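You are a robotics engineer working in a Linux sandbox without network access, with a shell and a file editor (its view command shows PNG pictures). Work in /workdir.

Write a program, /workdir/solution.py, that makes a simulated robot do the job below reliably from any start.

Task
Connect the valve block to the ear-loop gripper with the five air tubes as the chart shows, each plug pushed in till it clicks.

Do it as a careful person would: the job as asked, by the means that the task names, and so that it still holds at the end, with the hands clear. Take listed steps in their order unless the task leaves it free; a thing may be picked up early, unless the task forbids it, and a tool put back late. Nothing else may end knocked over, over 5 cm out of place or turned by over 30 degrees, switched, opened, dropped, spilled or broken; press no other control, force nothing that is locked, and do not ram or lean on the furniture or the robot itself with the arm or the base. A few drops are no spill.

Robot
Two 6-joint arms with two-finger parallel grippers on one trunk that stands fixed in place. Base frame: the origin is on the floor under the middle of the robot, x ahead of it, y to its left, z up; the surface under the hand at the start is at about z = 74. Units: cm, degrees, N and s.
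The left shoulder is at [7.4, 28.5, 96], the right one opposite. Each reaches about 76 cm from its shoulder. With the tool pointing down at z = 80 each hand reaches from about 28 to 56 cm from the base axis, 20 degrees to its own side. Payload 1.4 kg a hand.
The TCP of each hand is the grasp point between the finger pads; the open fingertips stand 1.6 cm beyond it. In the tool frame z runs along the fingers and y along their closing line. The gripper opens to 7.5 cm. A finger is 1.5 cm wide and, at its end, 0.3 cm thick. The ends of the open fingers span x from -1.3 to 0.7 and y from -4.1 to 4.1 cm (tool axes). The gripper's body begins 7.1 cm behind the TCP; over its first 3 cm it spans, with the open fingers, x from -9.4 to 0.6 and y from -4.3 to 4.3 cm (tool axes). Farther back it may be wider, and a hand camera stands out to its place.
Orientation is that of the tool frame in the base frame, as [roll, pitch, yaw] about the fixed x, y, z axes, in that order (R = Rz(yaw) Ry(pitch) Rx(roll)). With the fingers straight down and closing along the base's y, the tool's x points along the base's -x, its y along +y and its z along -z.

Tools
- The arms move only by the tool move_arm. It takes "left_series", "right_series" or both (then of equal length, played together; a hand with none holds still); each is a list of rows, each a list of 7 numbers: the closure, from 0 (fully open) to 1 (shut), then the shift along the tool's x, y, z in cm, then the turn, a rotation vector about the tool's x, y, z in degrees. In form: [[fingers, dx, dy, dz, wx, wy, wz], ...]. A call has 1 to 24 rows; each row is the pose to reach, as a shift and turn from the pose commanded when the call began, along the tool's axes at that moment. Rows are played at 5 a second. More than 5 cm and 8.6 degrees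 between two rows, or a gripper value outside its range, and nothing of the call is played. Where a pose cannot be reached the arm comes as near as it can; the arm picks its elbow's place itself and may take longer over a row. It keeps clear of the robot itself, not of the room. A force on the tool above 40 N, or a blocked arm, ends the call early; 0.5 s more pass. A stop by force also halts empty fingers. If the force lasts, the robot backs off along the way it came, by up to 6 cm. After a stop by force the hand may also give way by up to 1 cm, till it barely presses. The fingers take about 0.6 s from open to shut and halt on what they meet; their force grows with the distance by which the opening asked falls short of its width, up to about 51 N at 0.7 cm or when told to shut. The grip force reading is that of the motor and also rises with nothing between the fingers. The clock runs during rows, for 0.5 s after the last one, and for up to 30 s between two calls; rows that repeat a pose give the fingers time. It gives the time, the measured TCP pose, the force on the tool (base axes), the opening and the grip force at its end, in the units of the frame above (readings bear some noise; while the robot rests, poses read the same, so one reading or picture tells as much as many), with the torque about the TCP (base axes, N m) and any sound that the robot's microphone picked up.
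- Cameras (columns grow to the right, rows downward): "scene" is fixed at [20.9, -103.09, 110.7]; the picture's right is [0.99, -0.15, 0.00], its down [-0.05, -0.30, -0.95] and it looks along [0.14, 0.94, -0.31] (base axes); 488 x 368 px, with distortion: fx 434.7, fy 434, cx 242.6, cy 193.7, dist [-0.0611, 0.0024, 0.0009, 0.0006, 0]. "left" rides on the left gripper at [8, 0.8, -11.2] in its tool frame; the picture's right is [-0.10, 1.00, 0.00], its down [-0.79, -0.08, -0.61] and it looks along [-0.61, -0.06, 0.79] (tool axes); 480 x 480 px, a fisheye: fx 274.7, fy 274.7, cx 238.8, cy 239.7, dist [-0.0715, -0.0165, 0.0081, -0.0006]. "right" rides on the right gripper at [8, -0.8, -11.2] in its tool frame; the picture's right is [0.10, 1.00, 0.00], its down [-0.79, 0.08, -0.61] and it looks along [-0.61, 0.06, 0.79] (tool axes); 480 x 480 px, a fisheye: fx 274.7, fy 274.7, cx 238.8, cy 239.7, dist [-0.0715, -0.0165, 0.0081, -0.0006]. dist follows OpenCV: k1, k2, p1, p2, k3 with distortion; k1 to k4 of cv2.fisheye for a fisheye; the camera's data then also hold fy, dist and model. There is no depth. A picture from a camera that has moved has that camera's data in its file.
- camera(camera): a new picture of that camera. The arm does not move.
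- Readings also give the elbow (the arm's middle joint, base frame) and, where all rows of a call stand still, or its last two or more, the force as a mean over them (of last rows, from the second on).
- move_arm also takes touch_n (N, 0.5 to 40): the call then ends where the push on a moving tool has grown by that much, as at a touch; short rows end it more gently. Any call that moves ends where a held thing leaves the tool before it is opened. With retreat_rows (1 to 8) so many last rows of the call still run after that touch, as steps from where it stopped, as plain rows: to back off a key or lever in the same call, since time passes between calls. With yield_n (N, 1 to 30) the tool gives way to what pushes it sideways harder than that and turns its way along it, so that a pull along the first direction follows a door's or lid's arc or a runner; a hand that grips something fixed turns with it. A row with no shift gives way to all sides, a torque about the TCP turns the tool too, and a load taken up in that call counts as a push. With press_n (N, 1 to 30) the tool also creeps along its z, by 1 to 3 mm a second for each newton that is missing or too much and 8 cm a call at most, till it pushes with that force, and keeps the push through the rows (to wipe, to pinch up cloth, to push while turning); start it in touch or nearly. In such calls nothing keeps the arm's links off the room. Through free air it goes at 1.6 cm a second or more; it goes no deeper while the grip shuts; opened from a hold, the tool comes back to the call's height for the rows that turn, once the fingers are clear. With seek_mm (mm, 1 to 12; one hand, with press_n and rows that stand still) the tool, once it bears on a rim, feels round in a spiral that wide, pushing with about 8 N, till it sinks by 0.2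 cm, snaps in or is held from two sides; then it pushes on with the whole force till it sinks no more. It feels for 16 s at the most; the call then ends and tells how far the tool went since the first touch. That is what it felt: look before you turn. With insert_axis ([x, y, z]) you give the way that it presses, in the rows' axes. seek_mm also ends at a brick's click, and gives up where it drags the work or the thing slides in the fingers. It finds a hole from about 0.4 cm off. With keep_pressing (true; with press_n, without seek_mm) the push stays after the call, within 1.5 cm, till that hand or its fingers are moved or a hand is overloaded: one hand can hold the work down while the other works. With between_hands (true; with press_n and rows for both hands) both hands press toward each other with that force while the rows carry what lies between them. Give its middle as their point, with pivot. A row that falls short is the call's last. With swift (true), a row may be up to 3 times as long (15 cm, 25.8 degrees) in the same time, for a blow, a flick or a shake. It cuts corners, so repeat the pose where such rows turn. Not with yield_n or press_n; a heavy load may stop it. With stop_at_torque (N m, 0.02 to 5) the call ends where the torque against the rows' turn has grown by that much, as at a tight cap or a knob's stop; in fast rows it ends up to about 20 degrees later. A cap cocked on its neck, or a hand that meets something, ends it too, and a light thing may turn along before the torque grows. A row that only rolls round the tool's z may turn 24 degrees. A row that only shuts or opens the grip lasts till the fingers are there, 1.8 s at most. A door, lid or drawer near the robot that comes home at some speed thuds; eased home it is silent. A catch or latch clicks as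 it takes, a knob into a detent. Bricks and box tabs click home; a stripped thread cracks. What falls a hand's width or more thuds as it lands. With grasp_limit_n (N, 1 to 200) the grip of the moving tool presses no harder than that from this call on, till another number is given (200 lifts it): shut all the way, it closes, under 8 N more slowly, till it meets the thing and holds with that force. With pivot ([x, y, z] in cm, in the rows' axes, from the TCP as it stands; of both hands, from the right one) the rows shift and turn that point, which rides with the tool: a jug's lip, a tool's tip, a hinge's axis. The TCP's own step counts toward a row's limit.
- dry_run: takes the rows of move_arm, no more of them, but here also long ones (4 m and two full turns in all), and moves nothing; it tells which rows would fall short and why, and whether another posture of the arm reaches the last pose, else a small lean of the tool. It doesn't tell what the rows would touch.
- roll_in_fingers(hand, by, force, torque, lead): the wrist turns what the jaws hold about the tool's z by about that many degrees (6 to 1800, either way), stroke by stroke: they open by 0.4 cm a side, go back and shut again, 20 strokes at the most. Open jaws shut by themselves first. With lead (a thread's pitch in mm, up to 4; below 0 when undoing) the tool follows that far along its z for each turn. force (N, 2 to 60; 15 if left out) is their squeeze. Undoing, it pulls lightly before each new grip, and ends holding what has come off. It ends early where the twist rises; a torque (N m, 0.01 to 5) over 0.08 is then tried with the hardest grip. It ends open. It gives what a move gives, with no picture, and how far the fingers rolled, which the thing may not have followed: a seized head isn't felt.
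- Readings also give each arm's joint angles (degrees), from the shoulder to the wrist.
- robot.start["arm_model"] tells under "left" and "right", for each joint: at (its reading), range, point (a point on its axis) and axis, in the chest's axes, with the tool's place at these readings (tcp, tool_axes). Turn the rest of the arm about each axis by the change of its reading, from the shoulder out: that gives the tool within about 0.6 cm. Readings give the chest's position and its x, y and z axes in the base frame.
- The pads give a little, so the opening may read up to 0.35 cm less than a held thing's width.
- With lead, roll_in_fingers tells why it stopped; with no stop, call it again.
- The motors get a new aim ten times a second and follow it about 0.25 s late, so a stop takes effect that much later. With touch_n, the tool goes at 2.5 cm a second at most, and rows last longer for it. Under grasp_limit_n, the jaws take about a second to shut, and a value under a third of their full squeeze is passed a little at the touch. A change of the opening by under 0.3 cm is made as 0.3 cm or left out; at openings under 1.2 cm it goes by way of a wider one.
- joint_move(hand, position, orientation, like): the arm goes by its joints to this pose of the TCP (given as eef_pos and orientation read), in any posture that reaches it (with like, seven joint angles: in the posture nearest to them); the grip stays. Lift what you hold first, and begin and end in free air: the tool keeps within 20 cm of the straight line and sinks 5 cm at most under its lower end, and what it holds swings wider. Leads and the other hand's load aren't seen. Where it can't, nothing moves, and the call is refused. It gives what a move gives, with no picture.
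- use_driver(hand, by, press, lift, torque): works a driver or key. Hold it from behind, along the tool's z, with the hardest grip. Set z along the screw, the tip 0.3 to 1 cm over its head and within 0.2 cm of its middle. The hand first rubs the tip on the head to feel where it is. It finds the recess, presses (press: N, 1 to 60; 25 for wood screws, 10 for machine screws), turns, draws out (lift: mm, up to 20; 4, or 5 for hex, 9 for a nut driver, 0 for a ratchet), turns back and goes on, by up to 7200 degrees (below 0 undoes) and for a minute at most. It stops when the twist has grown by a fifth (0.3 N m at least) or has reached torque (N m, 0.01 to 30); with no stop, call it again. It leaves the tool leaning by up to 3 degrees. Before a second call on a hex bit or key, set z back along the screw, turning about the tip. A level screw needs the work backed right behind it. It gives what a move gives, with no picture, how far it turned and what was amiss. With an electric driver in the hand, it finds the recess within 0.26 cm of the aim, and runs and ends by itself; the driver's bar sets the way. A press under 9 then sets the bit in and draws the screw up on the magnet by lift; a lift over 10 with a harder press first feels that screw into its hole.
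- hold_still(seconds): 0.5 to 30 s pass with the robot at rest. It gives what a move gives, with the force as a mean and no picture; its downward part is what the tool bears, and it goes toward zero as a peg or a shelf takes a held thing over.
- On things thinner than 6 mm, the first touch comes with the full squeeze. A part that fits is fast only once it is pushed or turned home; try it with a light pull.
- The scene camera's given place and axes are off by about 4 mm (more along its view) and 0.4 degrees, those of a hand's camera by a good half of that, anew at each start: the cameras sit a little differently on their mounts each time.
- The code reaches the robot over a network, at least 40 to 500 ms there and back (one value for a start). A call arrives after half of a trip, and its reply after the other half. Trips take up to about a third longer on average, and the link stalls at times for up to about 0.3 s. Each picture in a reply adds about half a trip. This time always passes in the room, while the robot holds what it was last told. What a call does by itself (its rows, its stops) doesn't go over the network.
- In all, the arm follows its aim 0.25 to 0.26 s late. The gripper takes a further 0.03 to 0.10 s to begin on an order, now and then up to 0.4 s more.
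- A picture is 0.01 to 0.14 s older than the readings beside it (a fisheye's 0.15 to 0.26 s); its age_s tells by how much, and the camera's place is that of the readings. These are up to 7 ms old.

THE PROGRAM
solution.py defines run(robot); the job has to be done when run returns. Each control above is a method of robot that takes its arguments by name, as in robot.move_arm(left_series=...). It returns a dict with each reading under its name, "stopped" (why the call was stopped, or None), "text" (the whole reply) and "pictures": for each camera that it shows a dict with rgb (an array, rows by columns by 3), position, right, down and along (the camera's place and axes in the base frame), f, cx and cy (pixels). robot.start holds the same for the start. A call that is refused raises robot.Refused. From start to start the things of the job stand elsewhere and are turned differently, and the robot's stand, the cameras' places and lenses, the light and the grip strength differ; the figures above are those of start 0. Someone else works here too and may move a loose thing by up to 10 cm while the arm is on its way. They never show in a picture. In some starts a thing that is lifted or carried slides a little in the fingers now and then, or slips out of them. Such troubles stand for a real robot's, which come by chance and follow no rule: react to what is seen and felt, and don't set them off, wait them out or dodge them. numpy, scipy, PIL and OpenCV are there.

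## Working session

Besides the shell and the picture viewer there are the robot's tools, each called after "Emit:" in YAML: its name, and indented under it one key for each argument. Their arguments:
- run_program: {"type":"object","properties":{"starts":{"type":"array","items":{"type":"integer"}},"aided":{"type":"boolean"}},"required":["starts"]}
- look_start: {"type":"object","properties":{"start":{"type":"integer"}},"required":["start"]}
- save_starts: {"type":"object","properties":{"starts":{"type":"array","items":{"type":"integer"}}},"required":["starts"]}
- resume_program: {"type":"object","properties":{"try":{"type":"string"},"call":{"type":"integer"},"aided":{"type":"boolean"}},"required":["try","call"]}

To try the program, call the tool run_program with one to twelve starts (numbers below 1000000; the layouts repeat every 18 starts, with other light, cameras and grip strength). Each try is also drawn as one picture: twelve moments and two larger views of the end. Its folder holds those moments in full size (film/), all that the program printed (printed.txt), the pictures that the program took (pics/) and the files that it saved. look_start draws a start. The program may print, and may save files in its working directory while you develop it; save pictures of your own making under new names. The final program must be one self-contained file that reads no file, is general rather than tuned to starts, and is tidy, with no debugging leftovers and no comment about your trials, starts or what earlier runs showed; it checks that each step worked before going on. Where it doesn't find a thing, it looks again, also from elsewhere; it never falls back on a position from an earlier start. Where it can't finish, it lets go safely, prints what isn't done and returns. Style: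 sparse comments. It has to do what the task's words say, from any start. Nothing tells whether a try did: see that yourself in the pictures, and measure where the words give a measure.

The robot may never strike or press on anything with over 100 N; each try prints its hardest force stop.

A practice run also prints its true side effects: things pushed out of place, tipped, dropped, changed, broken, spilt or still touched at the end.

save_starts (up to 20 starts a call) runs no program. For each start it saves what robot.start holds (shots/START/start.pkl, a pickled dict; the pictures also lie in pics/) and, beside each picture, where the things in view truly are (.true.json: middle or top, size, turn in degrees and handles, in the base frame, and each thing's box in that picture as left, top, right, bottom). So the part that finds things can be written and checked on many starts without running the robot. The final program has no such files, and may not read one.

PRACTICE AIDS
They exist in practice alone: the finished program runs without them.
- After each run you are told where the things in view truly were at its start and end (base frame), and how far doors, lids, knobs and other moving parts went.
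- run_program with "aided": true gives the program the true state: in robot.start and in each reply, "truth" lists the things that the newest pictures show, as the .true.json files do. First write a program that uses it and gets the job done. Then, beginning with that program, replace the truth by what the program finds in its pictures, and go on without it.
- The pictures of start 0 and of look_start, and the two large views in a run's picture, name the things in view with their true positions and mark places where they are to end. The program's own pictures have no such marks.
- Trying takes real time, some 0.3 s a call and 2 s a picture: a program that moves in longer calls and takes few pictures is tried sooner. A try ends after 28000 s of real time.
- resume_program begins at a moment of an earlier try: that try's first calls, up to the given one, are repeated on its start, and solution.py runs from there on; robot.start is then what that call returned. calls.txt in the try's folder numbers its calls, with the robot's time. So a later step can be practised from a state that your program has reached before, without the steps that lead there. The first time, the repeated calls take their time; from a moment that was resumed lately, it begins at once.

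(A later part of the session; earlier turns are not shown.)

```bash
cd /workdir && cat src/e_job.py
```

```text
class Job:
    SLAB = Box(Pose(np.zeros(3), np.eye(3)), np.array([-20, -43, STAND_FOOT]), np.array([STAND, 43, 86]))

    def __init__(self, robot):
        self.link = Link(robot)
        self.arms = [Arm(self.link, "left", Block("valve")), Arm(self.link, "right", Block("gripper"))]
        self.reset()  #D
    def reset(self):  #D
        self.seated, self.laid = set(), set()
        self.rounds, self.tidied, self.failures = Counter(), Counter(), Counter()
        self.staged, self.detours, self.retaken = Counter(), Counter(), Counter()
        self.edge = STAND
        self.views, self.loose, self.missed, self.busy = [], [], [], []
        self.leashes = {colour: [] for colour in COLOURS}
        self.holding = None

    # ---- moving

    def play(self, plans, pace=1.0, hold=0):
        """Run the arms' aims together."""
        series = {arm: arm.steps(aims, pace) for arm, aims in plans.items()}
        count = max(map(len, series.values())) + hold
        for first in range(0, count, 24):
            part = {arm: (aims + aims[-1:] * count)[first:min(first + 24, count)] for arm, aims in series.items()}
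            reply = self.link.call("move_arm", **{f"{arm.side}_series": arm.rows(aims) for arm, aims in part.items()})
            DBG.move(reply)  #D
            stopped = reply["stopped"] or "would meet" in reply["text"] and "the robot is in its own way"
            for arm, aims in part.items():
                arm.note(reply)
                arm.aim = arm.q if stopped else aims[-1]
            if stopped:
                raise Stop(f"a move was stopped: {stopped}")

    def boxes(self, margin=0.0):
        return [box for arm in self.arms if arm.block.pose for box in arm.block.boxes(margin)]

    def distance(self, points):
        """How far these points keep from the blocks, the chart and the robot's stand."""
        return min(np.maximum(low - pose.local(points), pose.local(points) - high).max(-1).min()
                   for pose, low, high, _ in self.boxes() + [self.SLAB])

    def clearance(self, tool, width=WIDE):
        """The same for the hand, whose body also has to clear the table."""
        hand = hand_points(width)
        points = tool.at(hand)
        return min(self.distance(points), points[hand[:, 2] < -5, 2].min() - TABLE)

    def follow(self, paths, pace=1.0):
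        ways = {arm: path[-1] - ([arm.q] + path)[-2] for arm, path in paths.items()}
        self.play({arm: arm.lead(path) for arm, path in paths.items()}, pace)
        for arm, path in paths.items():
            miss = np.linalg.norm(arm.tool().p - arm.tool(path[-1]).p)
            DBG.lag(arm, path[-1])  #D
            if miss < 3 or not self.holding:
                arm.learn_sag(ways[arm])
            if miss > 3:
                raise Trouble(f"the {arm.side} hand fell short by {miss:.1f} cm")

    def go(self, arm, *poses):
        self.follow({arm: [arm.need(pose) for pose in poses]}, 0.7)

    def route(self, arm, pose):
        """A joint path to this pose, over as much extra height as keeps the hand clear, or else by the perch."""
        goal, here = arm.need(pose), arm.tool()
        room = min(2.5, self.clearance(here), self.clearance(pose)) - 0.3
        floor = min(here.p[2], pose.p[2], TABLE + 8) - 0.5
        rises = ((0, 0), (4, 0), (0, 4), (4, 4), (9, 4), (4, 9), (9, 9), (14, 14))
        for via, (first, last) in itertools.product(([], [self.perch(arm)]), rises):
            stops = [here.moved(UP * first)] * (first > 0) + via + [pose.moved(UP * last)] * (last > 0)
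            path = [arm.reach(stop) for stop in stops] + [goal]
            if all(q is not None for q in path):
                tools = (arm.tool(q) for a, b in zip([arm.q] + path, path) for q in np.linspace(a, b, 10))
                if all(self.clearance(tool) > room and tool.p[2] > floor for tool in tools):
                    return path
        raise Trouble(f"no clear way for the {arm.side} hand")

    def travel(self, goals):
        """Take the hands to these poses. A hand that has none gets out of the way first."""
        for idle in (arm for arm in self.arms if arm not in goals):
            places = [p for arm, pose in goals.items() for p in (pose.p, arm.tool().p)]
            rest = self.perch(idle, outwards=12 * any(abs(p[1] - self.perch(idle).p[1]) < 22 for p in places))
            if np.linalg.norm(idle.tool().p - rest.p) > 3:
                self.follow({idle: self.route(idle, rest)})
        self.follow({arm: self.route(arm, pose) for arm, pose in goals.items()})

    def grip(self, arm, width):
        if width == 0:
            self.busy = [arm]
        arm.open_to(width)
        self.play({arm: [arm.aim]}, hold=3)

    def release(self, arm):
        self.holding = None
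        self.grip(arm, NARROW)

    @staticmethod
    def perch(arm, ahead=0, outwards=0, up=0, tilt=0):
        return Pose(np.array([34. + ahead, -6 + (28 + outwards) * arm.sign, 99 + up]), tool_turn(180, -tilt))

    # ---- finding the blocks

    def prepare(self):
        """Find each block, and calibrate each arm and its camera on it."""
        views = {arm: [arm.view(self.link.start["pictures"][arm.side])] for arm in self.arms}
        for shift in ([0, 0, 0], [-5, 5, 2], [3, -5, 0], [-4, 11, 4], [-4, -11, 4]):
            self.travel({arm: Pose(np.array([41, -9.5 + 14 * arm.sign, 94]) + shift, tool_turn(180, -25))
                         for arm in self.arms})
            for arm in self.arms:
                views[arm].append(arm.look())
                pose = None if arm.block.pose else arm.block.search(views[arm][-1])
                if pose:
                    arm.sight(views[arm][-1], pose)
                    arm.block.pose = pose
                    arm.calibrate_joints()
            if all(arm.block.pose for arm in self.arms):
                break
        else:
            raise Trouble("a block was not found")
        for place, swing, tilt in (([-5, 0, 10], 0, -55), ([-6, 4, 11], -25, -35)):
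            self.travel({arm: Pose(arm.block.pose.at(np.multiply(place, [1, arm.sign, 1])),
                                   tool_turn(arm.block.pose.yaw + 180 + swing * arm.sign, tilt)) for arm in self.arms})
            for arm in self.arms:
                view = arm.look()
                views[arm].append(view)
                pose = arm.block.locate(view, arm.block.pose, 8) or arm.block.search(view)
                if pose:
                    arm.sight(view, pose)
                    arm.calibrate_joints()
        self.travel({arm: self.perch(arm, -4, 0, -6, -6) for arm in self.arms})
        for arm in self.arms:
            views[arm].append(arm.look())
            arm.calibrate_mount(views[arm])
            arm.calibrate_joints()
            view = arm.look()
            arm.calibrate_place(view)
            self.edge = max(self.edge, view.brink() + arm.shift[0] + 1.3)
            print("edge", self.edge)  #D

    # ---- finding the plugs

    def missing(self):
        return [(colour, arm) for arm in self.arms for colour in arm.block.order()
                if (colour, arm.side) not in self.seated]

    def find(self, colour, arm):
        """Survey the table for the end of this tube that goes to this arm's block, from several places if need be."""
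        self.views, seen, outer = [], [], None
        ends = sum(c == colour for c, _ in self.missing())
        for place in ((0, 0, 0, 0), (7, -7, -4, 22), (-4, 9, -2, 0), (7, 8, -4, 22), (-5, -8, -2, 0)):
            goals = {a: self.perch(a, *place) for a in self.arms}
            goals = {a: pose for a, pose in goals.items()
                     if np.linalg.norm(a.tool().p - pose.p) > 2 and a.reach(pose) is not None}
            if goals:
                self.travel(goals)
            for a in self.arms:
                self.views.append(a.look())
                seen += self.views[-1].plugs([37, a.tool().p[1]], (23, 34), self.boxes(0.5))
            seen = [plug for plug in seen if plug.p[0] > self.edge - 1.8 and self.distance(plug.p) > 0]
            seen = distinct(seen, lambda plug: np.linalg.norm(plug.p - plug.view.camera.p) / 100 - plug.score)
            self.loose = [plug for plug in seen if plug.score > 0.6]
            DBG.survey(self.loose)  #D
            same = [plug for plug in seen if plug.colour == colour][:ends]
            outer = max(same, key=lambda plug: plug.p[1] * arm.sign, default=None)
            outwards = outer and level(outer.heading)[1] * arm.sign > 0.7
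            if len(same) < ends and not outwards:
                outer = None
            if outer and outer.score > 0.6 and (outwards or min(plug.score for plug in same) > 0.6):
                break
        return outer

    def refind(self, arm, plug):
        view = arm.look()
        near = view.plugs(plug.p, (13, 13), self.boxes(0.2), [plug.colour])
        for other in near:
            if np.linalg.norm(other.p - plug.p) < 2 and level(other.heading) @ level(plug.heading) < -0.85 \
                    and other.score < plug.score - 0.15:
                other.heading += 180
        DBG.plug(arm, plug, near)  #D
        return min(near, key=lambda other: np.linalg.norm(other.p - plug.p) - 10 * other.score, default=None)

    # ---- picking

    @staticmethod
    def grasp_pose(plug, grasp):
        """The tool's pose with the fingertips down on the table beside the plug."""
        R = tool_turn(plug.heading + grasp.swing, grasp.tilt, grasp.lean)
        R = R @ turn([0, DBG.pick_tilt * (grasp.tilt == TILT), 0])  #D
        tips = box_points([-1.0, -NARROW / 2 - 0.2, 1.6], [0.7, NARROW / 2 + 0.2, 1.6]) @ R.T
        p = plug.p - R @ plug.held_at(grasp)
        if isinstance(plug, Stretch) or not grasp.suits_port:
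            p = p + R[:, 2] * (TABLE - p[2] - tips[:, 2].min()) / R[2, 2]
        return Pose(p, R)

    @staticmethod
    def hover(pose):
        return pose.moved(1.5 * UP - 5 * pose.R[:, 2])

    def feasible(self, arm, plug, grasp, margin=1.0):
        pose = self.grasp_pose(plug, grasp)
        poses = (pose, self.hover(pose))
        return all(self.clearance(p, max(grasp.opening, WIDE)) > 0.6 * margin for p in poses) and \
            all(arm.reach(p, 4 * margin) is not None for p in poses)

    def plugs_under_hand(self, place, grasp):
        """A price for other plugs under the fingers. These push aside what they graze; the rest they hit or clamp."""
        price = 0
        for other in self.loose:
            s, t, _ = (other.p - place.p) @ turn(UP * (place.heading + grasp.swing))
            overlap = grasp.opening / 2 + 1.25 + 0.2 * abs(s) - abs(t)
            if overlap > 0 and -3.2 - max(grasp.tilt, 0) / 9 < s < 2.6 and other is not place:
                squarely = overlap > 0.75 and s > -4.5 or abs(t) < grasp.opening / 2 + 0.3
                price += 2 + 3 * grasp.suits_port if squarely else 0.4 * (s < 1.5)
        return price

    def tubes_in_the_way(self, plug):
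        """Points of the plug's own tube, and of the others by colour. Closer looks overrule the survey."""
        seen = [other.view.tubes_round(other, self.boxes(0.2)) for other in (*plug.earlier, plug)]
        foreign = []
        for tubes, colour in itertools.product(seen[len(seen) > 1:], COLOURS):
            points = tubes[colour]
            for other in (other for other in self.loose if other.colour == colour):
                points = points[np.linalg.norm(plug.p + points - other.p, axis=1) > 1.5]
            if colour != plug.colour:
                foreign.append((colour, points))
        return seen[0][plug.colour], foreign

    def choose(self, arm, plug, detour):
        """The cheapest way to take this plug; the detour is the price of laying it down on its way to the port."""
        own, foreign = self.tubes_in_the_way(plug)
        options = [(price, arm, grasp) for price, grasp in port_grasps()]
        options += [(price + detour + 1.5 * (carrier is not arm), carrier, grasp) for carrier in self.arms
                    for price, grasp in other_grasps(45, (0, 12, -12), (NARROW, TIGHT)) if not grasp.suits_port]

        def within(points, grasp, back, front, inner, outer):
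            s, t, _ = (points @ turn(UP * (plug.heading + grasp.swing))).T
            return points[(back < s) & (s < front) & (inner <= np.abs(t)) & (np.abs(t) < outer)]

        @cache
        def rate(grasp):
            half, back = grasp.opening / 2, -1.8 - max(grasp.tilt, 0) / 30
            between = [(colour, within(points, grasp, back, 1.8, 0, half + 0.5)) for colour, points in foreign]
            colour, hits = max(between, key=lambda tube: len(tube[1]))
            tube = (colour, plug.p + min(hits, key=np.linalg.norm)) if len(hits) > 25 else None
            # A finger that comes down on the plug's own tube tips the plug up.
            tipped = grasp.suits_port and len(within(own, grasp, -5, -2.6, half - 0.05, half + 2.5)) > 8
            pinched = bool(tube) * (2 + 3 * grasp.suits_port + len(hits) / 400)
            return self.plugs_under_hand(plug, grasp) + 1.2 * tipped + pinched, tube

        options.sort(key=lambda option: option[0] + rate(option[2]._replace(lean=0))[0])
        for _, carrier, grasp in options:
            if self.feasible(carrier, plug, grasp):
                print("   choose", carrier.side, tuple(round(float(v), 1) for v in grasp), round(_, 2), rate(grasp._replace(lean=0)), [round(rate(g)[0], 1) for _, g in port_grasps()[:9]])  #D
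                return carrier, grasp, rate(grasp._replace(lean=0))[1]
        return None

    def approach(self, arm, plug, detour):
        """Hover over the plug, following it where it was moved, till a closer look bears the choice of grasp out."""
        for _ in range(6):
            choice = self.choose(arm, plug, detour)
            if choice is None:
                return None
            carrier, pose = choice[0], self.hover(self.grasp_pose(plug, choice[1]))
            tool = carrier.tool()
            if plug.earlier and np.linalg.norm(tool.p - pose.p) < 4 and np.linalg.norm(turn_of(tool.R.T @ pose.R)) < 22:
                return choice
            carrier.open_to(NARROW)
            self.travel({carrier: pose})
            seen = self.refind(carrier, plug)
            if seen is None:
                raise Trouble(f"the {plug.colour} plug is not where it was")
            shift = seen.p - plug.p
            settled = np.linalg.norm(shift) < 2.5 and level(seen.heading) @ level(plug.heading) > 0.97
            plug.earlier = (*plug.earlier, replace(plug)) if settled else ()
            for other in self.loose:
                other.p = other.p + shift * settled
            plug.p, plug.heading, plug.score, plug.view = seen.p, seen.heading, seen.score, seen.view
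        raise Trouble(f"the {plug.colour} plug does not stay put")

    def straddle(self, arm, plug, grasp):
        """Lower the open fingers round the plug till they touch the table.

        Returns how far the hand stays above its aim, or None where it does not come to rest in the right place.
< truncated lines 283-558 >
... the held plug's stem ends, in the tool frame; None where the plug does not show in the fingers."""
        shift = view.front_shift(colour, view.tool.at(HELD), view.tool.R @ AXIS, view.tool.R[:, 1], held=True)
        print("   held", shift, round(float(DBG.front), 2))  #D
        if shift is None:
            return None
        if not -0.5 < shift[0] < (0.6 if self.rounds[colour, arm] < 3 else 0.9):
            raise Trouble(f"the {colour} plug sits badly in the fingers")
        return HELD + AXIS * (shift[0] + STEM_TIP)

    def enter(self, arm, port, stem, tilt, expected):
        """Feel for the port's mouth with the stem's tip. How deep the plug sits in the fingers does not show."""
        self.retaken[port.colour, arm] = 2
        way = arm.run_up(port.pose(stem, [0, 0, 0], tilt), 2.4 * UP)
        trail, lead = arm.trail(way), 0.1
        places = np.arange(-1.2, 1.25, 0.05)
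        odds = 1 / (1 + ((places - expected) / 0.2) ** 2)
        for _ in range(10):
            place = places[np.convolve(odds, np.hanning(11), "same").argmax()]
            self.play({arm: arm.glide(port.pose(stem, [place - lead, 0, 0.8], tilt), way, trail)}, 0.7)
            self.check_grip()
            if port.measure(stem)[2] < 0.15:
                trail = trail - way / 3
                continue
            trail = arm.aim - arm.q
            aims = arm.glide(port.pose(stem, [place - lead, 0, -0.35], tilt), way, trail)
            self.play({arm: aims + [aims[-1] + arm.pressing(force) for force in (0, 1.5, 3, 5, 7)]}, 0.7)
            print("   aim", round(place, 2), round(lead, 2))  #D
            self.check_grip()
            tip = port.measure(stem)
            if tip[2] < -0.3:
                return tip
            # A tip that misses slides a little way on; one that has sunk a little is on the chamfer, beside the mouth.
            near = np.exp(-(np.hypot(places - tip[0] + 0.1, tip[1]) / 0.35) ** 4)
            under = np.exp(-(np.hypot(places - tip[0] + 0.15, tip[1]) / 0.25) ** 2)
            odds *= (0.4 + near) * (1 - 0.95 * under) if tip[2] < -0.11 else 1.05 - near
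            lead = np.clip(lead + 0.5 * (tip[0] - 0.15 - place), -0.3, 0.5)
            self.play({arm: [aims[-1]]}, 0.7)
        raise Trouble(f"the {port.colour} plug does not find its port")

    @property
    def clicked(self):
        return self.link.clicks > 0

    def push(self, arm, pose):
        """Press harder and harder till the plug clicks, one step more to take it right home, and pull lightly."""
        home, limit = arm.need(pose) + arm.sag, arm.strongest_push()
        aims, since_click = [home], 0
        with suppress(Stop):
            for force in [*range(15, limit - 1, 5), limit]:
                self.play({arm: aims + [home + arm.pressing(force)]}, 0.5, 2)
                aims, since_click = [], since_click + self.clicked
                print("   push", force, "of", limit, arm.tool().p - arm.tool(home).p)  #D
                if since_click == 2:
                    break
        clicked = self.clicked
        self.play({arm: [home - arm.pressing(2.5 * clicked)]}, 0.8, 1)
        if self.clicked and not clicked:
            self.push(arm, pose)

    def seat(self, arm, port, stem, tilts, enough, needed):
        """Push the plug home, or deep enough, and return its depth. One that is askew jams till it is tilted back."""
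        for tilt in tilts:
            pose = port.pose(port.point(-0.45 * UP), -UP * (0.45 + STEM + port.offset(stem)[2]), tilt)
            if arm.reach(pose) is not None:
                print("   seat", tilt)  #D
                self.push(arm, pose)
                if port.measure(stem)[2] < -enough or self.clicked:
                    break
        if port.offset(stem)[2] > -needed and not self.clicked:
            raise Trouble(f"the {port.colour} plug jams in its port")
        return -port.offset(stem)[2]

    def regrip(self, arm, port, depth):
        """Take a plug that stands in its port higher up and more steeply, which gives more force.

        Returns the tool's tilt and the stem's tip in the tool frame.
        """
        edge = np.array([0.1, 0, 1.6])
        for tilt in (60, 52, 44, TILT):
            grip = UP * (STEM - depth + 0.85 + 0.6 * np.cos(np.radians(tilt)))
            if all(arm.reach(port.pose(edge, grip + UP * z, tilt), 3) is not None for z in (-0.6, 5)):
                break
        print("   regrip", tilt, depth)  #D
        self.release(arm)
        self.go(arm, port.pose(edge, grip + UP, tilt))
        way = arm.run_up(port.pose(edge, grip, tilt), 2.0 * UP)
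        trail = arm.trail(way)
        port.measure(edge)
        for _ in range(3):
            self.play({arm: arm.glide(port.pose(edge, grip, tilt), way, trail)}, 0.7)
            trail, miss = arm.aim - arm.q, np.abs(port.measure(edge) - grip).max()
            if miss < 0.3:
                break
            if miss > 1.3:
                raise Trouble(f"the fingers do not get round the {port.colour} plug in its port")
        in_front = port.frame.at(port.place + [-12, 0, LYING - BLOCK_TOP])
        self.holding = arm, Plug(port.colour, in_front, 90 * arm.sign, 1, None), Grasp()
        self.grip(arm, 0)
        self.check_grip()
        port.measure(edge)
        return tilt, port.point(-depth * UP)

    def withdraw(self, arm):
        """Lift the hand, with more and more force as long as something holds it back."""
        low = arm.tool()
        raised = next((q for q in (arm.reach(low.moved(UP * h)) for h in (3.5, 2.5, 2)) if q is not None), arm.q)
        with suppress(Stop):
            for force in (0, 4, 8, 12, 16):
                self.play({arm: [raised + arm.sag - arm.pressing(force)]}, 0.5, 1)
                print("   pull", force, arm.tool().p - low.p)  #D
                if arm.tool().p[2] > low.p[2] + 1.6:
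                    break
        self.play({arm: [raised + arm.sag]}, 0.5, 1)

    def sweep(self, arm, port, stem, tilt, side):
        """Rake a tube that lies at the port off the block's top, with the held plug's stem."""
        way = ([0.9, 0.6, 2.5], [1.0, 0.6, -0.1], [-2, 0.7, -0.1], [-4.5, 1.5, -0.1], [-6, 2.5, -1.2], [-6, 2.5, 4],
               [-1, 0, 4])
        self.follow({arm: [arm.need(port.pose(stem, np.multiply(p, [1, side, 1]), tilt)) for p in way]}, 0.3)
        port.measure(stem)

    def rises(self, arm, colours):
        """How far these plugs stand above their seats. A tube in the line of sight reads too high, so look again."""
        here, rises = arm.tool(), dict.fromkeys(colours, np.nan)
        for aside in (0, 4, -4):
            if aside and arm.reach(here.moved([0, aside, 1])) is not None:
                self.go(arm, here.moved([0, aside, 1]))
            view = arm.look()
            pose = arm.block.locate(view, arm.block.pose)
            if pose:
                rises = {colour: np.fmin(rise, arm.block.rise(view, pose, colour)) for colour, rise in rises.items()}
                print("   rises", {c: round(float(r), 2) for c, r in rises.items()}, [DBG.truth(c, view.tool.p)[5:] for c in rises])  #D
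                if all(rise < PLAY for rise in rises.values()):
                    break
        return rises

    def let_go(self, arm, port):
        self.release(arm)
        self.go(arm, *(arm.tool().moved(port.frame.R @ way) for way in ([-2.5, 0, 1], [-6, 0, 8])))

    def settle(self, arm, port):
        """See whether the plug in this port is home. One that stays high has a tube under it, which is raked away."""
        for side in (1, -1, 0):
            rise = np.nan_to_num(self.rises(arm, [port.colour])[port.colour], nan=0 if self.clicked else 0.4)
            if self.clicked and (rise < PLAY or not side):
                break
            port.measure(HELD)
            tilt, stem = self.regrip(arm, port, STEM - rise)
            if not side:
                raise Trouble(f"the {port.colour} plug does not go home")
            self.withdraw(arm)
            self.link.clicks = int(port.measure(stem)[2] < 0)
            if not self.clicked:
                self.sweep(arm, port, stem, tilt, side * arm.sign)
                self.enter(arm, port, stem, tilt, 0)
            self.seat(arm, port, stem, tilt + SWAYS, STEM + 1, 0.9)
            self.let_go(arm, port)
        self.seated.add((port.colour, arm.side))
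        self.link.clicks = 0

    def insert(self, arm, colour, expected):
        port, view = Port(arm, colour), arm.look()
        stem = self.stem_tip(arm, view, colour)
        if stem is None or view.holds_another():
            raise Trouble(f"the fingers do not hold just the {colour} plug")
        self.travel({arm: port.pose(stem, [-1, 0, 5])})
        self.check_grip()
        port.measure(stem)
        if (again := self.stem_tip(arm, port.view, colour)) is not None:
            stem = again
        misfit = self.enter(arm, port, stem, TILT, expected + np.median(arm.misfits))[0] - expected
        side = 1 if misfit < np.median(arm.misfits) else -1
        print("   misfit", round(misfit, 2), "expected", round(expected, 2), "usual", np.median(arm.misfits).round(2))  #D
        arm.misfits.append(misfit)
        depth = self.seat(arm, port, stem, TILT + side * np.array([0, 7, -7]), 0.82, 0.65)
        if not self.clicked:
            tilt, stem = self.regrip(arm, port, depth)
            self.seat(arm, port, stem, tilt + side * SWAYS, 1.12, 0.9)
        self.let_go(arm, port)
        self.settle(arm, port)

    # ---- the whole job

    def connect(self, colour, arm, plug):
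        """Plug in this end of the tube, or take a step that makes that possible."""
        pair = colour, arm
        if (plug is None or plug.score < 0.6) and self.retaken[pair] > 0 and not self.seen_empty(*pair):
            return self.take_up(*pair)
        detour = 1 + 0.7 * self.detours[pair] - 2 * self.failures[colour]
        choice = plug and self.failures[colour] < 2 and self.approach(arm, plug, detour)
        if not choice:
            self.failures[colour] = 0
            if not self.pull_out(colour, arm, plug):
                self.missed.clear()
                self.rounds[pair] += 2
                raise Trouble(f"no hand gets at the {colour} plug for the {arm.block.kind} block")
            return None
        carrier, grasp, tube = choice
        if tube and self.tidied[colour] < 2 and self.make_room(plug, *tube):
            return None
        self.tidied[colour] = 0
        expected = self.pick(carrier, plug, grasp)
        self.failures[colour] = 0
        self.detours[pair] = 0 if grasp.suits_port else self.detours[pair] + 1
        return self.insert(arm, colour, expected) if grasp.suits_port else self.lay_down(arm)

    def seen_empty(self, colour, arm):
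        return any(arm.block.is_empty(view, colour) for view in self.views[self.arms.index(arm)::2])

    def take_up(self, colour, arm):
        """Go on with a plug that was left standing in its port."""
        self.retaken[colour, arm] -= 1
        port = Port(arm, colour)
        self.travel({arm: port.pose(HELD, [-6, 0, 9])})
        self.settle(arm, port)

    def recover(self, arm):
        """Back off from where a step failed, and put down what is still held."""
        for a in self.arms:
            if a.tool().p[2] < BLOCK_TOP + 6:
                with suppress(Trouble):
                    self.withdraw(a)
        for _ in range(2):
            if self.holding and self.holding[0].width > 0.1:
                with suppress(Trouble):
                    self.lay_down(arm)
        if self.holding:
            with suppress(Trouble):
                self.release(self.holding[0])

    def rest(self):
        """Take the hands clear. A tube that is caught behind the fingers drops out when they open all the way."""
        for _ in range(3):
            for arm in self.busy:
                with suppress(Trouble):
                    self.travel({arm: self.perch(arm, -5, -4, -8)})
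                with suppress(Trouble):
                    self.grip(arm, 7.5)
            for arm in self.arms:
                arm.open_to(NARROW)
            with suppress(Trouble):
                self.travel({arm: self.perch(arm) for arm in self.arms})
            self.busy = [arm for arm in self.arms if np.linalg.norm(arm.tool().p - self.perch(arm).p) > 1.5]
            if not self.busy:
                break
            print("   held back", [a.side for a in self.busy])  #D
            self.recover(self.busy[0])

    def check(self):
        """Look whether a plug has come out again."""
        self.rest()
        self.views = [arm.look() for arm in self.arms]
        self.seated -= {(colour, arm.side) for arm in self.arms for colour in COLOURS if self.seen_empty(colour, arm)}

    def inspect(self, arm):
        """Look along the block for plugs that have crept up since they were pushed in."""
        self.travel({arm: Port(arm, arm.block.order()[2]).pose(HELD, [-6, 0, 10])})
        for colour, rise in self.rises(arm, [colour for colour, side in self.seated if side == arm.side]).items():
            if rise > PLAY:
                self.seated.discard((colour, arm.side))
                self.link.clicks = 1
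                self.take_up(colour, arm)

    def attempt(self, colour, arm):
        self.link.clicks = 0
        self.rounds[colour, arm] += 1
        try:
            self.rest()
            plug = self.find(colour, arm)
            DBG.task(self, arm, plug, colour)  #D
            first = self.to_move_first(colour, arm, plug)
            if first:
                self.rounds[colour, arm] -= 1
                colour, arm = first[0].colour, first[1]
                self.stage(*first)
            else:
                self.connect(colour, arm, plug)
        except Trouble as trouble:
            print("Trying again:", trouble)
            self.failures[colour] += 1
            self.recover(arm)
        if self.link.clicks < 0:
            before = len(self.seated)
            self.check()
            if len(self.seated) == before:
                self.seated -= {(colour, other.side) for other in self.arms}

    def work(self):
        self.prepare()
        for patience in (12, 20, 28):
            while pair := next((pair for pair in self.missing() if self.rounds[pair] < patience), None):
                if sum(self.rounds.values()) > DBG.rounds: return self.check()  #D
                self.attempt(*pair)
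            for arm in self.arms if patience == 12 else ():
                try:
                    self.inspect(arm)
                except Trouble:
                    self.recover(arm)
            self.check()
            if not self.missing():
                break


def run(robot):
    job = Job(robot)
    DBG.begin(job)  #D
    try:
        job.work()
    except Trouble as trouble:
        print("Stopped:", trouble)
    finally:  #D
        DBG.end(job)  #D
    for colour, arm in job.missing():
        print(f"Not done: the {colour} tube at the {arm.block.kind} block")
```

```bash
cd /workdir && cat runs/038_start315/printed.txt | head -50; sed -n 340,470p runs/038_start315/calls.txt | cut -c1-220
```

```text
Trying again: a move was stopped: stopped in row 1 (right hand): the force on the tool passed its limit at 67 N (the readings are from after the stop); the commanded pose is now the measured one
Trying again: a move was stopped: the robot is in its own way
Trying again: a move was stopped: stopped in row 1 (right hand): the force on the tool passed its limit at 50 N (the readings are from after the stop); the commanded pose is now the measured one
Trying again: a move was stopped: the robot is in its own way
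Trying again: a move was stopped: the robot is in its own way
Trying again: a move was stopped: stopped in row 1 (right hand): the force on the tool passed its limit at 55 N (the readings are from after the stop); the commanded pose is now the measured one
Trying again: a move was stopped: the robot is in its own way
Trying again: a move was stopped: the robot is in its own way
Trying again: a move was stopped: the robot is in its own way
Trying again: a move was stopped: stopped in row 1 (right hand): the force on the tool passed its limit at 55 N (the readings are from after the stop); the commanded pose is now the measured one
340 612.2 s move_arm
341 614.5 s move_arm
342 616.3 s move_arm
343 616.8 s camera
344 617.9 s camera
345 621.4 s move_arm
346 621.9 s camera
347 625.1 s move_arm
348 625.6 s camera
349 628.8 s move_arm
350 629.3 s camera
351 631.6 s move_arm
352 633.2 s move_arm
353 633.7 s camera
354 638.4 s move_arm
355 638.9 s camera
356 642.1 s move_arm
357 642.5 s camera
358 646.6 s move_arm
359 647.1 s camera
360 651.0 s move_arm
361 653.2 s move_arm
362 653.7 s camera
363 655.9 s move_arm
364 657.9 s move_arm
365 658.4 s camera
366 661.5 s move_arm
367 662.0 s camera
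368 664.3 s move_arm
369 664.8 s camera
370 667.6 s move_arm
371 669.5 s move_arm
372 671.3 s move_arm
373 672.9 s move_arm
374 675.2 s move_arm
375 675.7 s camera
376 678.0 s move_arm
377 679.8 s move_arm
378 680.2 s camera
379 682.0 s move_arm
380 682.5 s camera
381 684.4 s move_arm
382 684.9 s camera
383 685.8 s camera
384 687.8 s move_arm
385 689.7 s move_arm
386 690.1 s camera
387 693.0 s move_arm
388 693.5 s camera
389 695.8 s move_arm
390 696.4 s camera
391 698.3 s move_arm
392 699.7 s move_arm
393 700.2 s camera
394 705.7 s move_arm
395 706.2 s camera
396 709.2 s move_arm
397 709.6 s camera
398 713.5 s move_arm
399 714.0 s camera
400 715.8 s move_arm
401 718.5 s move_arm
402 719.0 s camera
403 723.0 s move_arm
404 723.5 s camera
405 726.8 s move_arm
406 728.6 s move_arm
407 730.4 s move_arm
408 732.0 s move_arm
409 734.2 s move_arm
410 734.7 s camera
411 737.8 s move_arm
412 739.5 s move_arm
413 741.3 s move_arm
414 742.9 s move_arm
415 744.9 s move_arm
416 745.4 s camera
417 748.5 s move_arm
418 750.5 s move_arm
419 752.3 s move_arm
420 753.9 s move_arm
421 756.3 s move_arm
422 756.8 s camera
423 760.3 s move_arm
424 762.1 s move_arm
425 763.9 s move_arm
426 765.5 s move_arm
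427 767.5 s move_arm
428 768.0 s camera
429 771.5 s move_arm
430 774.0 s move_arm
431 775.6 s move_arm
432 777.0 s move_arm
433 777.5 s camera
434 779.0 s move_arm
435 780.6 s move_arm
436 782.0 s move_arm
437 784.1 s move_arm
438 786.3 s move_arm
439 788.0 s move_arm
440 788.4 s camera
441 789.5 s camera
442 791.6 s move_arm
443 792.2 s camera
444 793.2 s camera
445 796.0 s move_arm
446 796.5 s camera
447 797.5 s camera
448 799.6 s move_arm
449 800.1 s camera
450 801.1 s camera
451 803.7 s move_arm
452 804.2 s camera
453 805.2 s camera
454 807.6 s move_arm
455 810.0 s move_arm
456 810.5 s camera
457 811.3 s camera
458 813.4 s move_arm
459 815.4 s move_arm
460 815.9 s camera
461 818.8 s move_arm
462 819.3 s camera
463 821.6 s move_arm
464 822.1 s camera
465 824.0 s move_arm
466 825.4 s move_arm
467 825.9 s camera
468 831.4 s move_arm
469 831.9 s camera
470 834.9 s move_arm
```

```bash
cd /workdir && ls runs/038_start315 runs/041_start315 runs/040_start315 | head -60; cat x_stop.py; cat res2.py; cat src/dbg.py | head -150
```

```text
runs/038_start315:
calls.txt
film
film.png
pics
printed.txt
solution.py

runs/040_start315:
calls.txt
film
film.png
log.pkl
log.txt
pics
printed.txt
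solution.py

runs/041_start315:
calls.txt
film
film.png
log.pkl
log.txt
pics
printed.txt
solution.py
def body(job):
    arm = job.arms[1]
    arm.closure = 1.0
    port = Port(arm, 'black')
    port.measure(np.array([0.1, 0, 1.6]))
    stem = port.point(-1.0 * UP)
    job.holding = arm, Plug('black', np.array([32, -26, LYING]), -90, 1, None), Grasp()
    _play = job.play
    def play(plans, *a, **k):
        try: _play(plans, *a, **k)
        finally: print('   play', arm.tool().p, 'aim', arm.tool(arm.aim).p, arm.aim - arm.q, DBG.last['right_contact_force'], arm.width)
    job.play = play
    job.seat(arm, port, stem, [50], STEM + 1, 0.5)
    job.let_go(arm, port)
# usage: res2.py DEBUGRUN missing1,missing2 [extra.py] : calibration from DEBUGRUN, pose from robot.start; missing like black:right
import sys,pickle,base64,subprocess
run=sys.argv[1]; missing=[tuple(m.split(':')) for m in sys.argv[2].split(',')]
L=pickle.load(open(f'/workdir/runs/{run}/log.pkl','rb'))
S=[e for e in L if e[0]=='state'][-1]
code=f'''
def restore(robot):
    d=pickle.loads(base64.b64decode({base64.b64encode(S[2])!r}))
    job=Job.__new__(Job); job.link=Link(robot); job.arms=[]
    for side,kind,s in zip(("left","right"),("valve","gripper"),d["arms"]):
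        a=Arm.__new__(Arm); a.link,a.side,a.block,a.sign=job.link,side,Block(kind),1 if side=="left" else -1
        for k,v in s.items():
            if k not in ("home","mount","block"): setattr(a,k,v)
        a.home,a.mount,a.block.pose=Pose(*s["home"]),Pose(*s["mount"]),Pose(*s["block"]); a.sightings=[]
        a.note(robot.start); a.aim=a.q+a.sag; a.open_to(NARROW); job.arms.append(a)
    arms=job.arms
    job.reset(); job.arms=arms; job.seated={{(c,s) for c in COLOURS for s in ("left","right")}}-set({missing!r})
    job.prepare=lambda:None
    return job
def run(robot):
    job=restore(robot); DBG.begin(job)
    try: body(job)
    except Trouble as t: print("Stopped:",t)
    finally: DBG.end(job)
def body(job): job.work()
'''
open('/workdir/_res.py','w').write(code)
subprocess.run(['python3','/workdir/build.py','_res.py']+sys.argv[3:],cwd='/workdir')
import pickle, time, builtins
np.set_printoptions(precision=2, suppress=True, linewidth=200)
class Debug:
    rounds=60; watch=None; front=0; pick_tilt=0; tilts=[]; all=[]
    def __init__(s): s.calls=0; s.things=[]; s.t=0; s.log=[]; s.lines=[]; s.job=None; s.t0=time.time(); s.pic=None
    def begin(s,job): s.job=job
    def say(s,*a):
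        s.lines.append(f"[{s.calls}] "+" ".join(str(x) for x in a))
        if str(a[0]).startswith(("Trying","Stopped","SUM")): builtins.print(f"[{s.calls}]",*a)
    def picture(s,arm,reply):
        s.calls+=1; s.things=reply.get('truth') or s.things
        s.log.append(('pic',s.calls,arm.side,arm.q.copy(),arm.offset.copy(),arm.width,(arm.mount.p.copy(),arm.mount.R),arm.finger_shift,reply.get('truth')))
    def move(s,reply):
        s.calls+=1; s.t=reply['t']; s.last=reply
        extra=[l for l in reply['text'].splitlines() if 'out of reach' in l or not l.startswith(('left','right','chest','t:','stops so far'))]
        if extra or reply['stopped']: s.say('   !!',reply['stopped'],extra)
        s.log.append(('move',s.calls,reply['text']))
    def lag(s,arm,q):
        s.log.append(('lag',s.calls,arm.side,q,arm.q.copy(),arm.aim.copy()))
        e=arm.tool().p-arm.tool(q).p
        if np.linalg.norm(e)>0.8: s.say('   miss',arm.side,e,arm.aim-arm.q)
    def truth(s,colour,p):
        T=[t for t in s.things if t['name']==colour+' plug']
        if not T: return ''
        t=min(T,key=lambda t:np.linalg.norm(np.array(t['centre'])-p)); return f"true {t['centre']} {t['yaw']} {t['tilt']}"
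    def survey(s,loose): s.say('survey',' '.join(f"{p.colour[:3]}({p.p[0]:.0f} {p.p[1]:.0f} {p.heading:.0f})" for p in sorted(loose,key=lambda p:(p.colour,-p.p[1]))))
    def plug(s,arm,plug,near):
        s.say('   see',[(p.p[:2].round(2).tolist(),int(p.heading),round(float(p.score),2),(np.array([AXIS,[0,1,0]])@(p.view.tool.local(p.p)-HELD)).round(2).tolist()) for p in near],s.truth(plug.colour,plug.p))
    def port(s,port,view,point):
        tip=port.frame.local(view.tool.at(point))-port.place
        sh=view.front_shift(port.colour,view.tool.at(HELD),view.tool.R@AXIS,view.tool.R[:,1])
        s.say('   tip',tip,'held',sh,round(float(s.front),2),'w',port.arm.width,'m',int(port.arm.block.quality[0]),s.truth(port.colour,view.tool.p))
    def task(s,job,arm,plug,colour):
        s.pick_tilt=s.tilts.pop(0) if s.tilts else 0
        s.say(f'== {colour} {arm.side} at',plug and plug.p[:2],plug and plug.heading,s.pick_tilt or '',f't={s.t} real={time.time()-s.t0:.0f}'); s.state(job); s.flush()
    def state(s,job):
        d={'seated':set(job.seated),'arms':[{k:v for k,v in a.__dict__.items() if k in('offset','shift','touch','sag','closure','aim','finger_shift','misfits','zero','limits','points','axes')}|{'home':(a.home.p,a.home.R),'mount':(a.mount.p,a.mount.R),'block':a.block.pose and (a.block.pose.p,a.block.pose.R)} for a in job.arms]}
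        s.log.append(('state',s.calls,pickle.dumps(d)))
    def flush(s):
        open('log.txt','w').write('\n'.join(s.lines)+'\n'); pickle.dump(s.log,open('log.pkl','wb'))
    def end(s,job):
        s.say(f'SUM seated {len(job.seated)} t={s.t} real={time.time()-s.t0:.0f}'); s.state(job); s.flush()
DBG=Debug(); print=DBG.say
```

```bash
cd /workdir && sed -n 283,560p src/e_job.py
```

```text
        """
        exact = grasp.suits_port and not isinstance(plug, Stretch)
        back = UP if exact else -self.grasp_pose(plug, grasp).R[:, 2]
        way = arm.run_up(self.grasp_pose(plug, grasp), 2.4 * back)
        trail, height, lead, touched, stalls = arm.trail(way), 1.5, 0, False, 0
        axes = turn(UP * (plug.heading + 180 * round(grasp.swing / 180))).T[:2]
        for _ in range(7):
            pose = self.grasp_pose(plug, grasp).moved(height * back + lead * axes[0])
            try:
                self.play({arm: arm.glide(pose, way, trail)}, 0.7)
            except Stop:
                height, touched = height + 0.3, True
                continue
            shift = plug.shift_in(arm.look(), axes)
            if shift is None:
                return None
            plug.p = plug.p + shift @ axes
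            error = self.grasp_pose(plug, grasp).p - arm.tool().p
            along, across = axes @ error
            gap = arm.tool().p[2] - pose.p[2]
            print("   glide", round(height, 2), shift, round(float(DBG.front), 2), "err", axes @ error, "gap", gap.round(2), DBG.truth(plug.colour, plug.p))  #D
            if height > 1:
                trail = arm.aim - arm.q
                if np.linalg.norm(error + height * back) < 1.2:
                    height = arm.touch
            elif gap < 0.09 and height > -1.3 and not touched:
                height -= 0.25
            elif (-0.25 < along < 0.4 if exact else abs(along) < 0.7) and abs(across) < 0.5 \
                    and gap < (0.72 if exact else 1):
                arm.touch = min(height + 0.15 * (gap > 0.3), -0.3)
                return gap
            else:
                # The hand may press down on the tube and so drive the plug ahead of it.
                lead = shift[0] if 0.4 < shift[0] < 1.2 else 0
                stalls += gap > 1 and max(abs(along), abs(across)) < 0.4
                if stalls == 2:
                    break
        return None

    def pick(self, arm, plug, grasp):
        """Returns how far the plug's axis is likely to lie short of its usual depth in the fingers."""
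        arm.open_to(grasp.opening)
        gap = self.straddle(arm, plug, grasp)
        pose = self.grasp_pose(plug, grasp)
        if gap is not None:
            self.holding = arm, plug, grasp
            self.grip(arm, 0)
            print("   width", arm.width, arm.tool().p - pose.p, tuple(grasp)[:3], round(grasp.opening, 1))  #D
        self.go(arm, pose.moved(1.5 * UP), self.hover(pose))
        if gap is None:
            raise Trouble(f"the fingers do not get round the {plug.colour} plug")
        self.check_grip()
        return 0.32 - 0.65 * gap - 0.6 * (arm.width - 1.46)

    def check_grip(self):
        arm, plug, _ = self.holding
        if not 1.05 < arm.width < 1.8:
            raise Trouble(f"the grip on the {plug.colour} plug reads {arm.width} cm")

    # ---- shifting tubes

    def stretches(self, colour, near):
        """Free stretches of this tube in the survey's pictures, the nearest first."""
        found = [spot for view in self.views
                 for spot in view.stretches(colour, [37, view.tool.p[1]], (23, 30), self.boxes(0.5))]
        return sorted(found, key=lambda spot: np.linalg.norm(spot.p - near))

    def drag(self, moves):
        """Pinch a tube at the first of these stretches that a hand gets at, and move it by the shift given with it."""
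        for spot, shift in [move for move in moves if self.may_drag(*move)][:50]:
            ends = (spot, replace(spot, p=spot.p + shift))
            arms = sorted((arm for arm in self.arms if abs(arm.points[0, 1] - spot.p[1]) < 42),
                          key=lambda arm: abs(arm.points[0, 1] - spot.p[1]))
            for arm, (_, grasp) in itertools.product(arms, other_grasps(60, [0], [NARROW])):
                if all(not self.plugs_under_hand(end, grasp) and self.feasible(arm, end, grasp) for end in ends):
                    print("   drag", spot.colour, spot.p[:2], round(spot.heading), shift[:2], arm.side, tuple(grasp)[:3])  #D
                    self.missed.append(spot.p)
                    self.pinch(arm, spot, grasp, shift)
                    self.missed.pop()
                    return True
        return False

    def may_drag(self, spot, shift):
        """Not where that failed before, next to a plug, towards the edge or away from where the tube is plugged in."""
        goal = spot.p + shift
        ports = [arm.block.pose.at(arm.block.port_of(spot.colour)) for arm in self.arms
                 if (spot.colour, arm.side) in self.seated]
        return (goal[0] > min(self.edge + 4, spot.p[0])
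                and all(np.linalg.norm(spot.p - p) > 3 for p in self.missed)
                and all(np.linalg.norm(spot.p - plug.p) > 4 for plug in self.loose)
                and all(np.linalg.norm(goal - p) < 3 + 1.125 * np.linalg.norm(spot.p - p) for p in ports))

    def pinch(self, arm, spot, grasp, shift):
        arm.open_to(grasp.opening)
        self.travel({arm: self.hover(self.grasp_pose(spot, grasp))})
        near = arm.look().stretches(spot.colour, spot.p, (4, 4), self.boxes(0.2))
        if near:
            seen = min(near, key=lambda other: np.linalg.norm(other.p - spot.p))
            across = level(seen.heading + 90)
            spot.p = spot.p + across * ((seen.p - spot.p) @ across)
        if self.straddle(arm, spot, grasp) is None:
            raise Trouble(f"the fingers do not get round the {spot.colour} tube")
        pose = self.grasp_pose(spot, grasp)
        try:
            self.grip(arm, 0)
            print("   pinched", len(near), arm.width, arm.tool().p - pose.p)  #D
            if not 0.05 < arm.width < 0.6:
                raise Trouble(f"the fingers missed the {spot.colour} tube")
            for step in np.linspace(0, shift, int(np.linalg.norm(shift) / 3.2) + 2)[1:]:
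                self.go(arm, pose.moved(1.8 * UP + step - unit(shift)), pose.moved(1.8 * UP + step))
                if np.linalg.norm(arm.tool().p - pose.p - 1.8 * UP - step) > 1.8:
                    raise Trouble(f"the {spot.colour} tube is taut")
            self.go(arm, pose.moved(0.6 * UP + shift))
        finally:
            self.grip(arm, NARROW)
        self.go(arm, self.hover(pose.moved(shift)))

    def make_room(self, plug, colour, place):
        """Move the tube that is in the way away from the plug, or else the plug's own tube away from it."""
        self.tidied[plug.colour] += 1
        moves = []
        for tube, sense, near in ((colour, 1, place), (plug.colour, -1, plug.p)):
            for spot in self.stretches(tube, near):
                across, distance = level(spot.heading + 90), np.linalg.norm(spot.p - near)
                shift = across * np.copysign(4 + 0.2 * distance, sense * (place - plug.p) @ across)
                moves.append((distance + 5 * ((sense < 0) == self.tidied[plug.colour] % 2), spot, shift))
        return self.drag([move[1:] for move in sorted(moves, key=lambda move: move[0]) if move[0] < 22])

    def rake(self, plug, way):
        """Slide a plug out from beside a block or the stand, with the shut fingertips trailing behind it."""
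        options = []
        turns = [(180, TILT, 0), *itertools.product((90, 270), (0, TILT), (20, -20, 28, -28))]
        for arm, (heading, tilt, lean), behind in itertools.product(self.arms, turns, (1.0, 0.7, 0.4)):
            R = tool_turn(heading, tilt, lean)
            pose = Pose(plug.p - behind * unit(way) - R @ [-1.0 if tilt else -0.15, 0, 1.6], R)
            back = 2.4 * (UP if lean else -R[:, 2])
            poses = (pose, pose.moved(back), self.hover(pose), pose.moved(way))
            gap = min(self.clearance(p, 0) for p in poses)
            if R[:, 2] @ way < 0 and gap > -0.4 and all(arm.reach(p, 4) is not None for p in poses):
                merit = min(gap, 1.5) + 3 * min(gap, 0.3) + 2 * behind - abs(arm.points[0, 1] - plug.p[1]) / 20
                options.append((merit, arm, pose, back))
        if not options or any(np.linalg.norm(plug.p - p) < 1.5 for p in self.missed):
            return False
        _, arm, pose, back = max(options, key=lambda option: option[0])
        self.missed.append(plug.p)
        arm.open_to(NARROW)
        self.travel({arm: self.hover(pose)})
        seen = self.refind(arm, plug) or plug
        print("   rake", arm.side, plug.p, seen.p, pose.p, round(pose.yaw), pose.R[:, 2], way, arm.touch, self.clearance(pose, 0))  #D
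        if np.linalg.norm(seen.p - plug.p) < 2.5:
            pose = pose.moved(seen.p - plug.p + UP * arm.touch)
            run_up = arm.run_up(pose, back)
            arm.open_to(0)
            self.play({arm: arm.glide(pose.moved(back), run_up, arm.trail(run_up))}, 0.7)
            self.play({arm: arm.glide(pose, run_up, arm.aim - arm.q)}, 0.7)
            print("   down", arm.tool().p - pose.p, arm.look() and DBG.truth(plug.colour, plug.p))  #D
            self.play({arm: arm.lead([arm.need(pose.moved(way))])}, 0.3)
            print("   raked", arm.tool().p - pose.p, arm.look() and DBG.truth(plug.colour, plug.p))  #D
            self.go(arm, self.hover(pose.moved(way)))
        return True

    def pull_out(self, colour, arm, plug, within=np.inf):
        """Get a plug that is hidden or hard to get at towards the middle of the table, directly or by its tube."""
        middle = (self.edge + 5 + arm.block.pose.p[0] - FRONT) / 2
        near = plug.p if plug else np.array([middle, arm.block.pose.p[1] + 12 * arm.sign, TABLE])
        if abs(near[0] - middle) > 5 and self.rake(plug, np.array([np.copysign(5, middle - near[0]), 0, 0])):
            return True
        moves = []
        for spot in self.stretches(colour, near):
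            ahead = np.copysign(np.clip(1.5 * abs(middle - spot.p[0]), 5, 9), middle - (plug or spot).p[0])
            moves.append((spot, np.array([ahead, 0 if plug else 5 * arm.sign, 0])))
        return self.drag([move for move in moves if np.linalg.norm(move[0].p - near) < within])

    @staticmethod
    def overhung(colour, arm, points):
        """Whether these points lie where the tubes that go into the block before this one come to hang."""
        x, y, _ = (arm.block.pose.local(points) - arm.block.port_of(colour)).T
        return (colour != arm.block.order()[0]) & (x.T > -FRONT - 13) & (y.T * arm.sign < -PITCH / 2)

    def to_move_first(self, colour, arm, target):
        """A plug that might slide off the table or get covered, or that crowds the target; and the arm it is for."""
        awkward = target and (self.failures[colour] or (colour, arm) in self.laid)
        for plug in self.loose:
            owners = [a for c, a in self.missing() if c == plug.colour]
            owner = max(owners, key=lambda a: level(plug.heading)[1] * a.sign, default=None)
            if owner and self.staged[plug.colour, owner] < 2:
                order = owner.block.order()
                waits = owner is arm and order.index(plug.colour) > order.index(colour)
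                if plug.p[0] < self.edge + 0.8 or waits and self.overhung(plug.colour, owner, plug.p):
                    return plug, owner
                if awkward and plug.colour != colour and self.crowds(plug, target):
                    self.failures[colour] = 0
                    return plug, owner
        return None

    @staticmethod
    def crowds(plug, target):
        s, t, _ = (plug.p - target.p) @ turn(UP * target.heading)
        return -3 < s < 3.5 and abs(t) < 2.8

    def stage(self, plug, arm):
        self.staged[plug.colour, arm] += 1
        print("== stage", plug.colour, arm.side, plug.p[:2], plug.heading)  #D
        choice = self.approach(arm, plug, 0)
        if choice:
            self.pick(choice[0], plug, choice[1])
            self.lay_down(arm)
        elif self.pull_out(plug.colour, arm, plug, 16):
            self.staged[plug.colour, arm] -= 0.5

    # ---- laying down

    def free_spot(self, arm, plug, carrier, grasp):
        """A bare place nearby from which this arm can take the plug to its port."""
        step = 0.25
        grid = plane(np.array([34., -10., TABLE + 0.3]), [1, 0, 0], [0, 1, 0], 22, 52, step)
        bare, nearest = np.zeros(grid.shape[:2], np.uint8), np.full(grid.shape[:2], np.inf)
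        for view in self.views:
            distance = np.linalg.norm(grid - view.camera.p, axis=2)
            use = (view.sample(view.table_part(self.boxes()), grid) > 0.9) & (distance < nearest)
            bare[use], nearest[use] = view.sample(view.tints[-1], grid)[use] < 0.8, distance[use]
        room = cv2.distanceTransform(bare * (grid[..., 0] > self.edge), cv2.DIST_L2, 5) * step
        room = cv2.erode(room, np.ones((1, 17), np.uint8))
        # A plug that had to be laid down before goes farther out, which pulls its tube straight.
        inwards = (plug.p[1] - grid[..., 1]) * arm.sign + 7 * ((plug.colour, arm) in self.laid)
        cost = np.linalg.norm(grid - plug.p, axis=2) + 1.5 * np.maximum(0, inwards)
        cost += 12 * np.maximum(0, 3.5 - room) + 100 * (room < 2) + 20 * self.overhung(plug.colour, arm, grid)
        for other in (other for other in self.loose if other is not plug):
            cost += 8 * np.all(np.abs(grid - other.p) < [4.5, 8, 2], axis=2)
            if np.linalg.norm(other.p - plug.p) < 7:
                # Away from a neighbour, not across it: their tubes may be twisted together.
                aside = level(plug.heading + 90) * np.sign((other.p - plug.p) @ level(plug.heading + 90))
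                cost += 8 * ((grid - plug.p) @ aside > -2)
        for other in self.arms:
            if (plug.colour, other.side) in self.seated:
                port = other.block.pose.at(other.block.port_of(plug.colour))
                cost += 10 * np.maximum(0, np.linalg.norm(grid - port, axis=2) - 44)
        for limit, outwards in self.leashes[plug.colour]:
            cost += 10 * np.maximum(0, (grid - limit) @ outwards + 3)
        places, cost = grid[::6, ::6].reshape(-1, 3), cost[::6, ::6].ravel()
        # A bent tube turns its plug back to where it pointed, so that heading should be in reach there too.
        for headings, count in (([plug.heading], 60), ([], 300)):
            for k in np.argsort(cost)[:count]:
                spot, *sprung = (Plug(plug.colour, np.r_[places[k, :2], LYING], heading, 1, None)
                                 for heading in [90 * arm.sign] + headings)
                if self.feasible(arm, spot, Grasp(), 2.5) and self.feasible(carrier, spot, grasp) \
                        and all(any(self.feasible(arm, other, Grasp(swing), 1.5) for swing in (0, 9, -9, 17, -17))
                                for other in sprung):
                    return spot
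        return None

    def lay_down(self, arm):
        """Lay the held plug on a free spot, for this arm to take, or else back where it was."""
        carrier, plug, grasp = self.holding
        straight = grasp._replace(swing=180 * round(grasp.swing / 180))
        for tries_left in (2, 1, 0):
            spot = tries_left and self.free_spot(arm, plug, carrier, straight)
            pose = self.grasp_pose(spot, straight) if spot else self.grasp_pose(plug, grasp)
            print("   lay", pose.p, bool(spot))  #D
            try:
                self.travel({carrier: self.hover(pose)})
                break
            except Trouble:
                if not spot:
                    raise
                short = (self.hover(pose).p - carrier.tool().p) * [1, 1, 0]
                self.leashes[plug.colour].append((spot.p - short, unit(short)))
        self.play({carrier: carrier.lead([carrier.need(pose.moved(UP * h)) for h in (1.3, 0)])}, 0.5)
        self.release(carrier)
        self.laid.add((plug.colour, arm))
        self.go(carrier, pose.moved(1.5 * UP), self.hover(pose))

    # ---- plugging in

    def stem_tip(self, arm, view, colour):
        """Where the held plug's stem ends, in the tool frame; None where the plug does not show in the fingers."""
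        shift = view.front_shift(colour, view.tool.at(HELD), view.tool.R @ AXIS, view.tool.R[:, 1], held=True)
        print("   held", shift, round(float(DBG.front), 2))  #D
```

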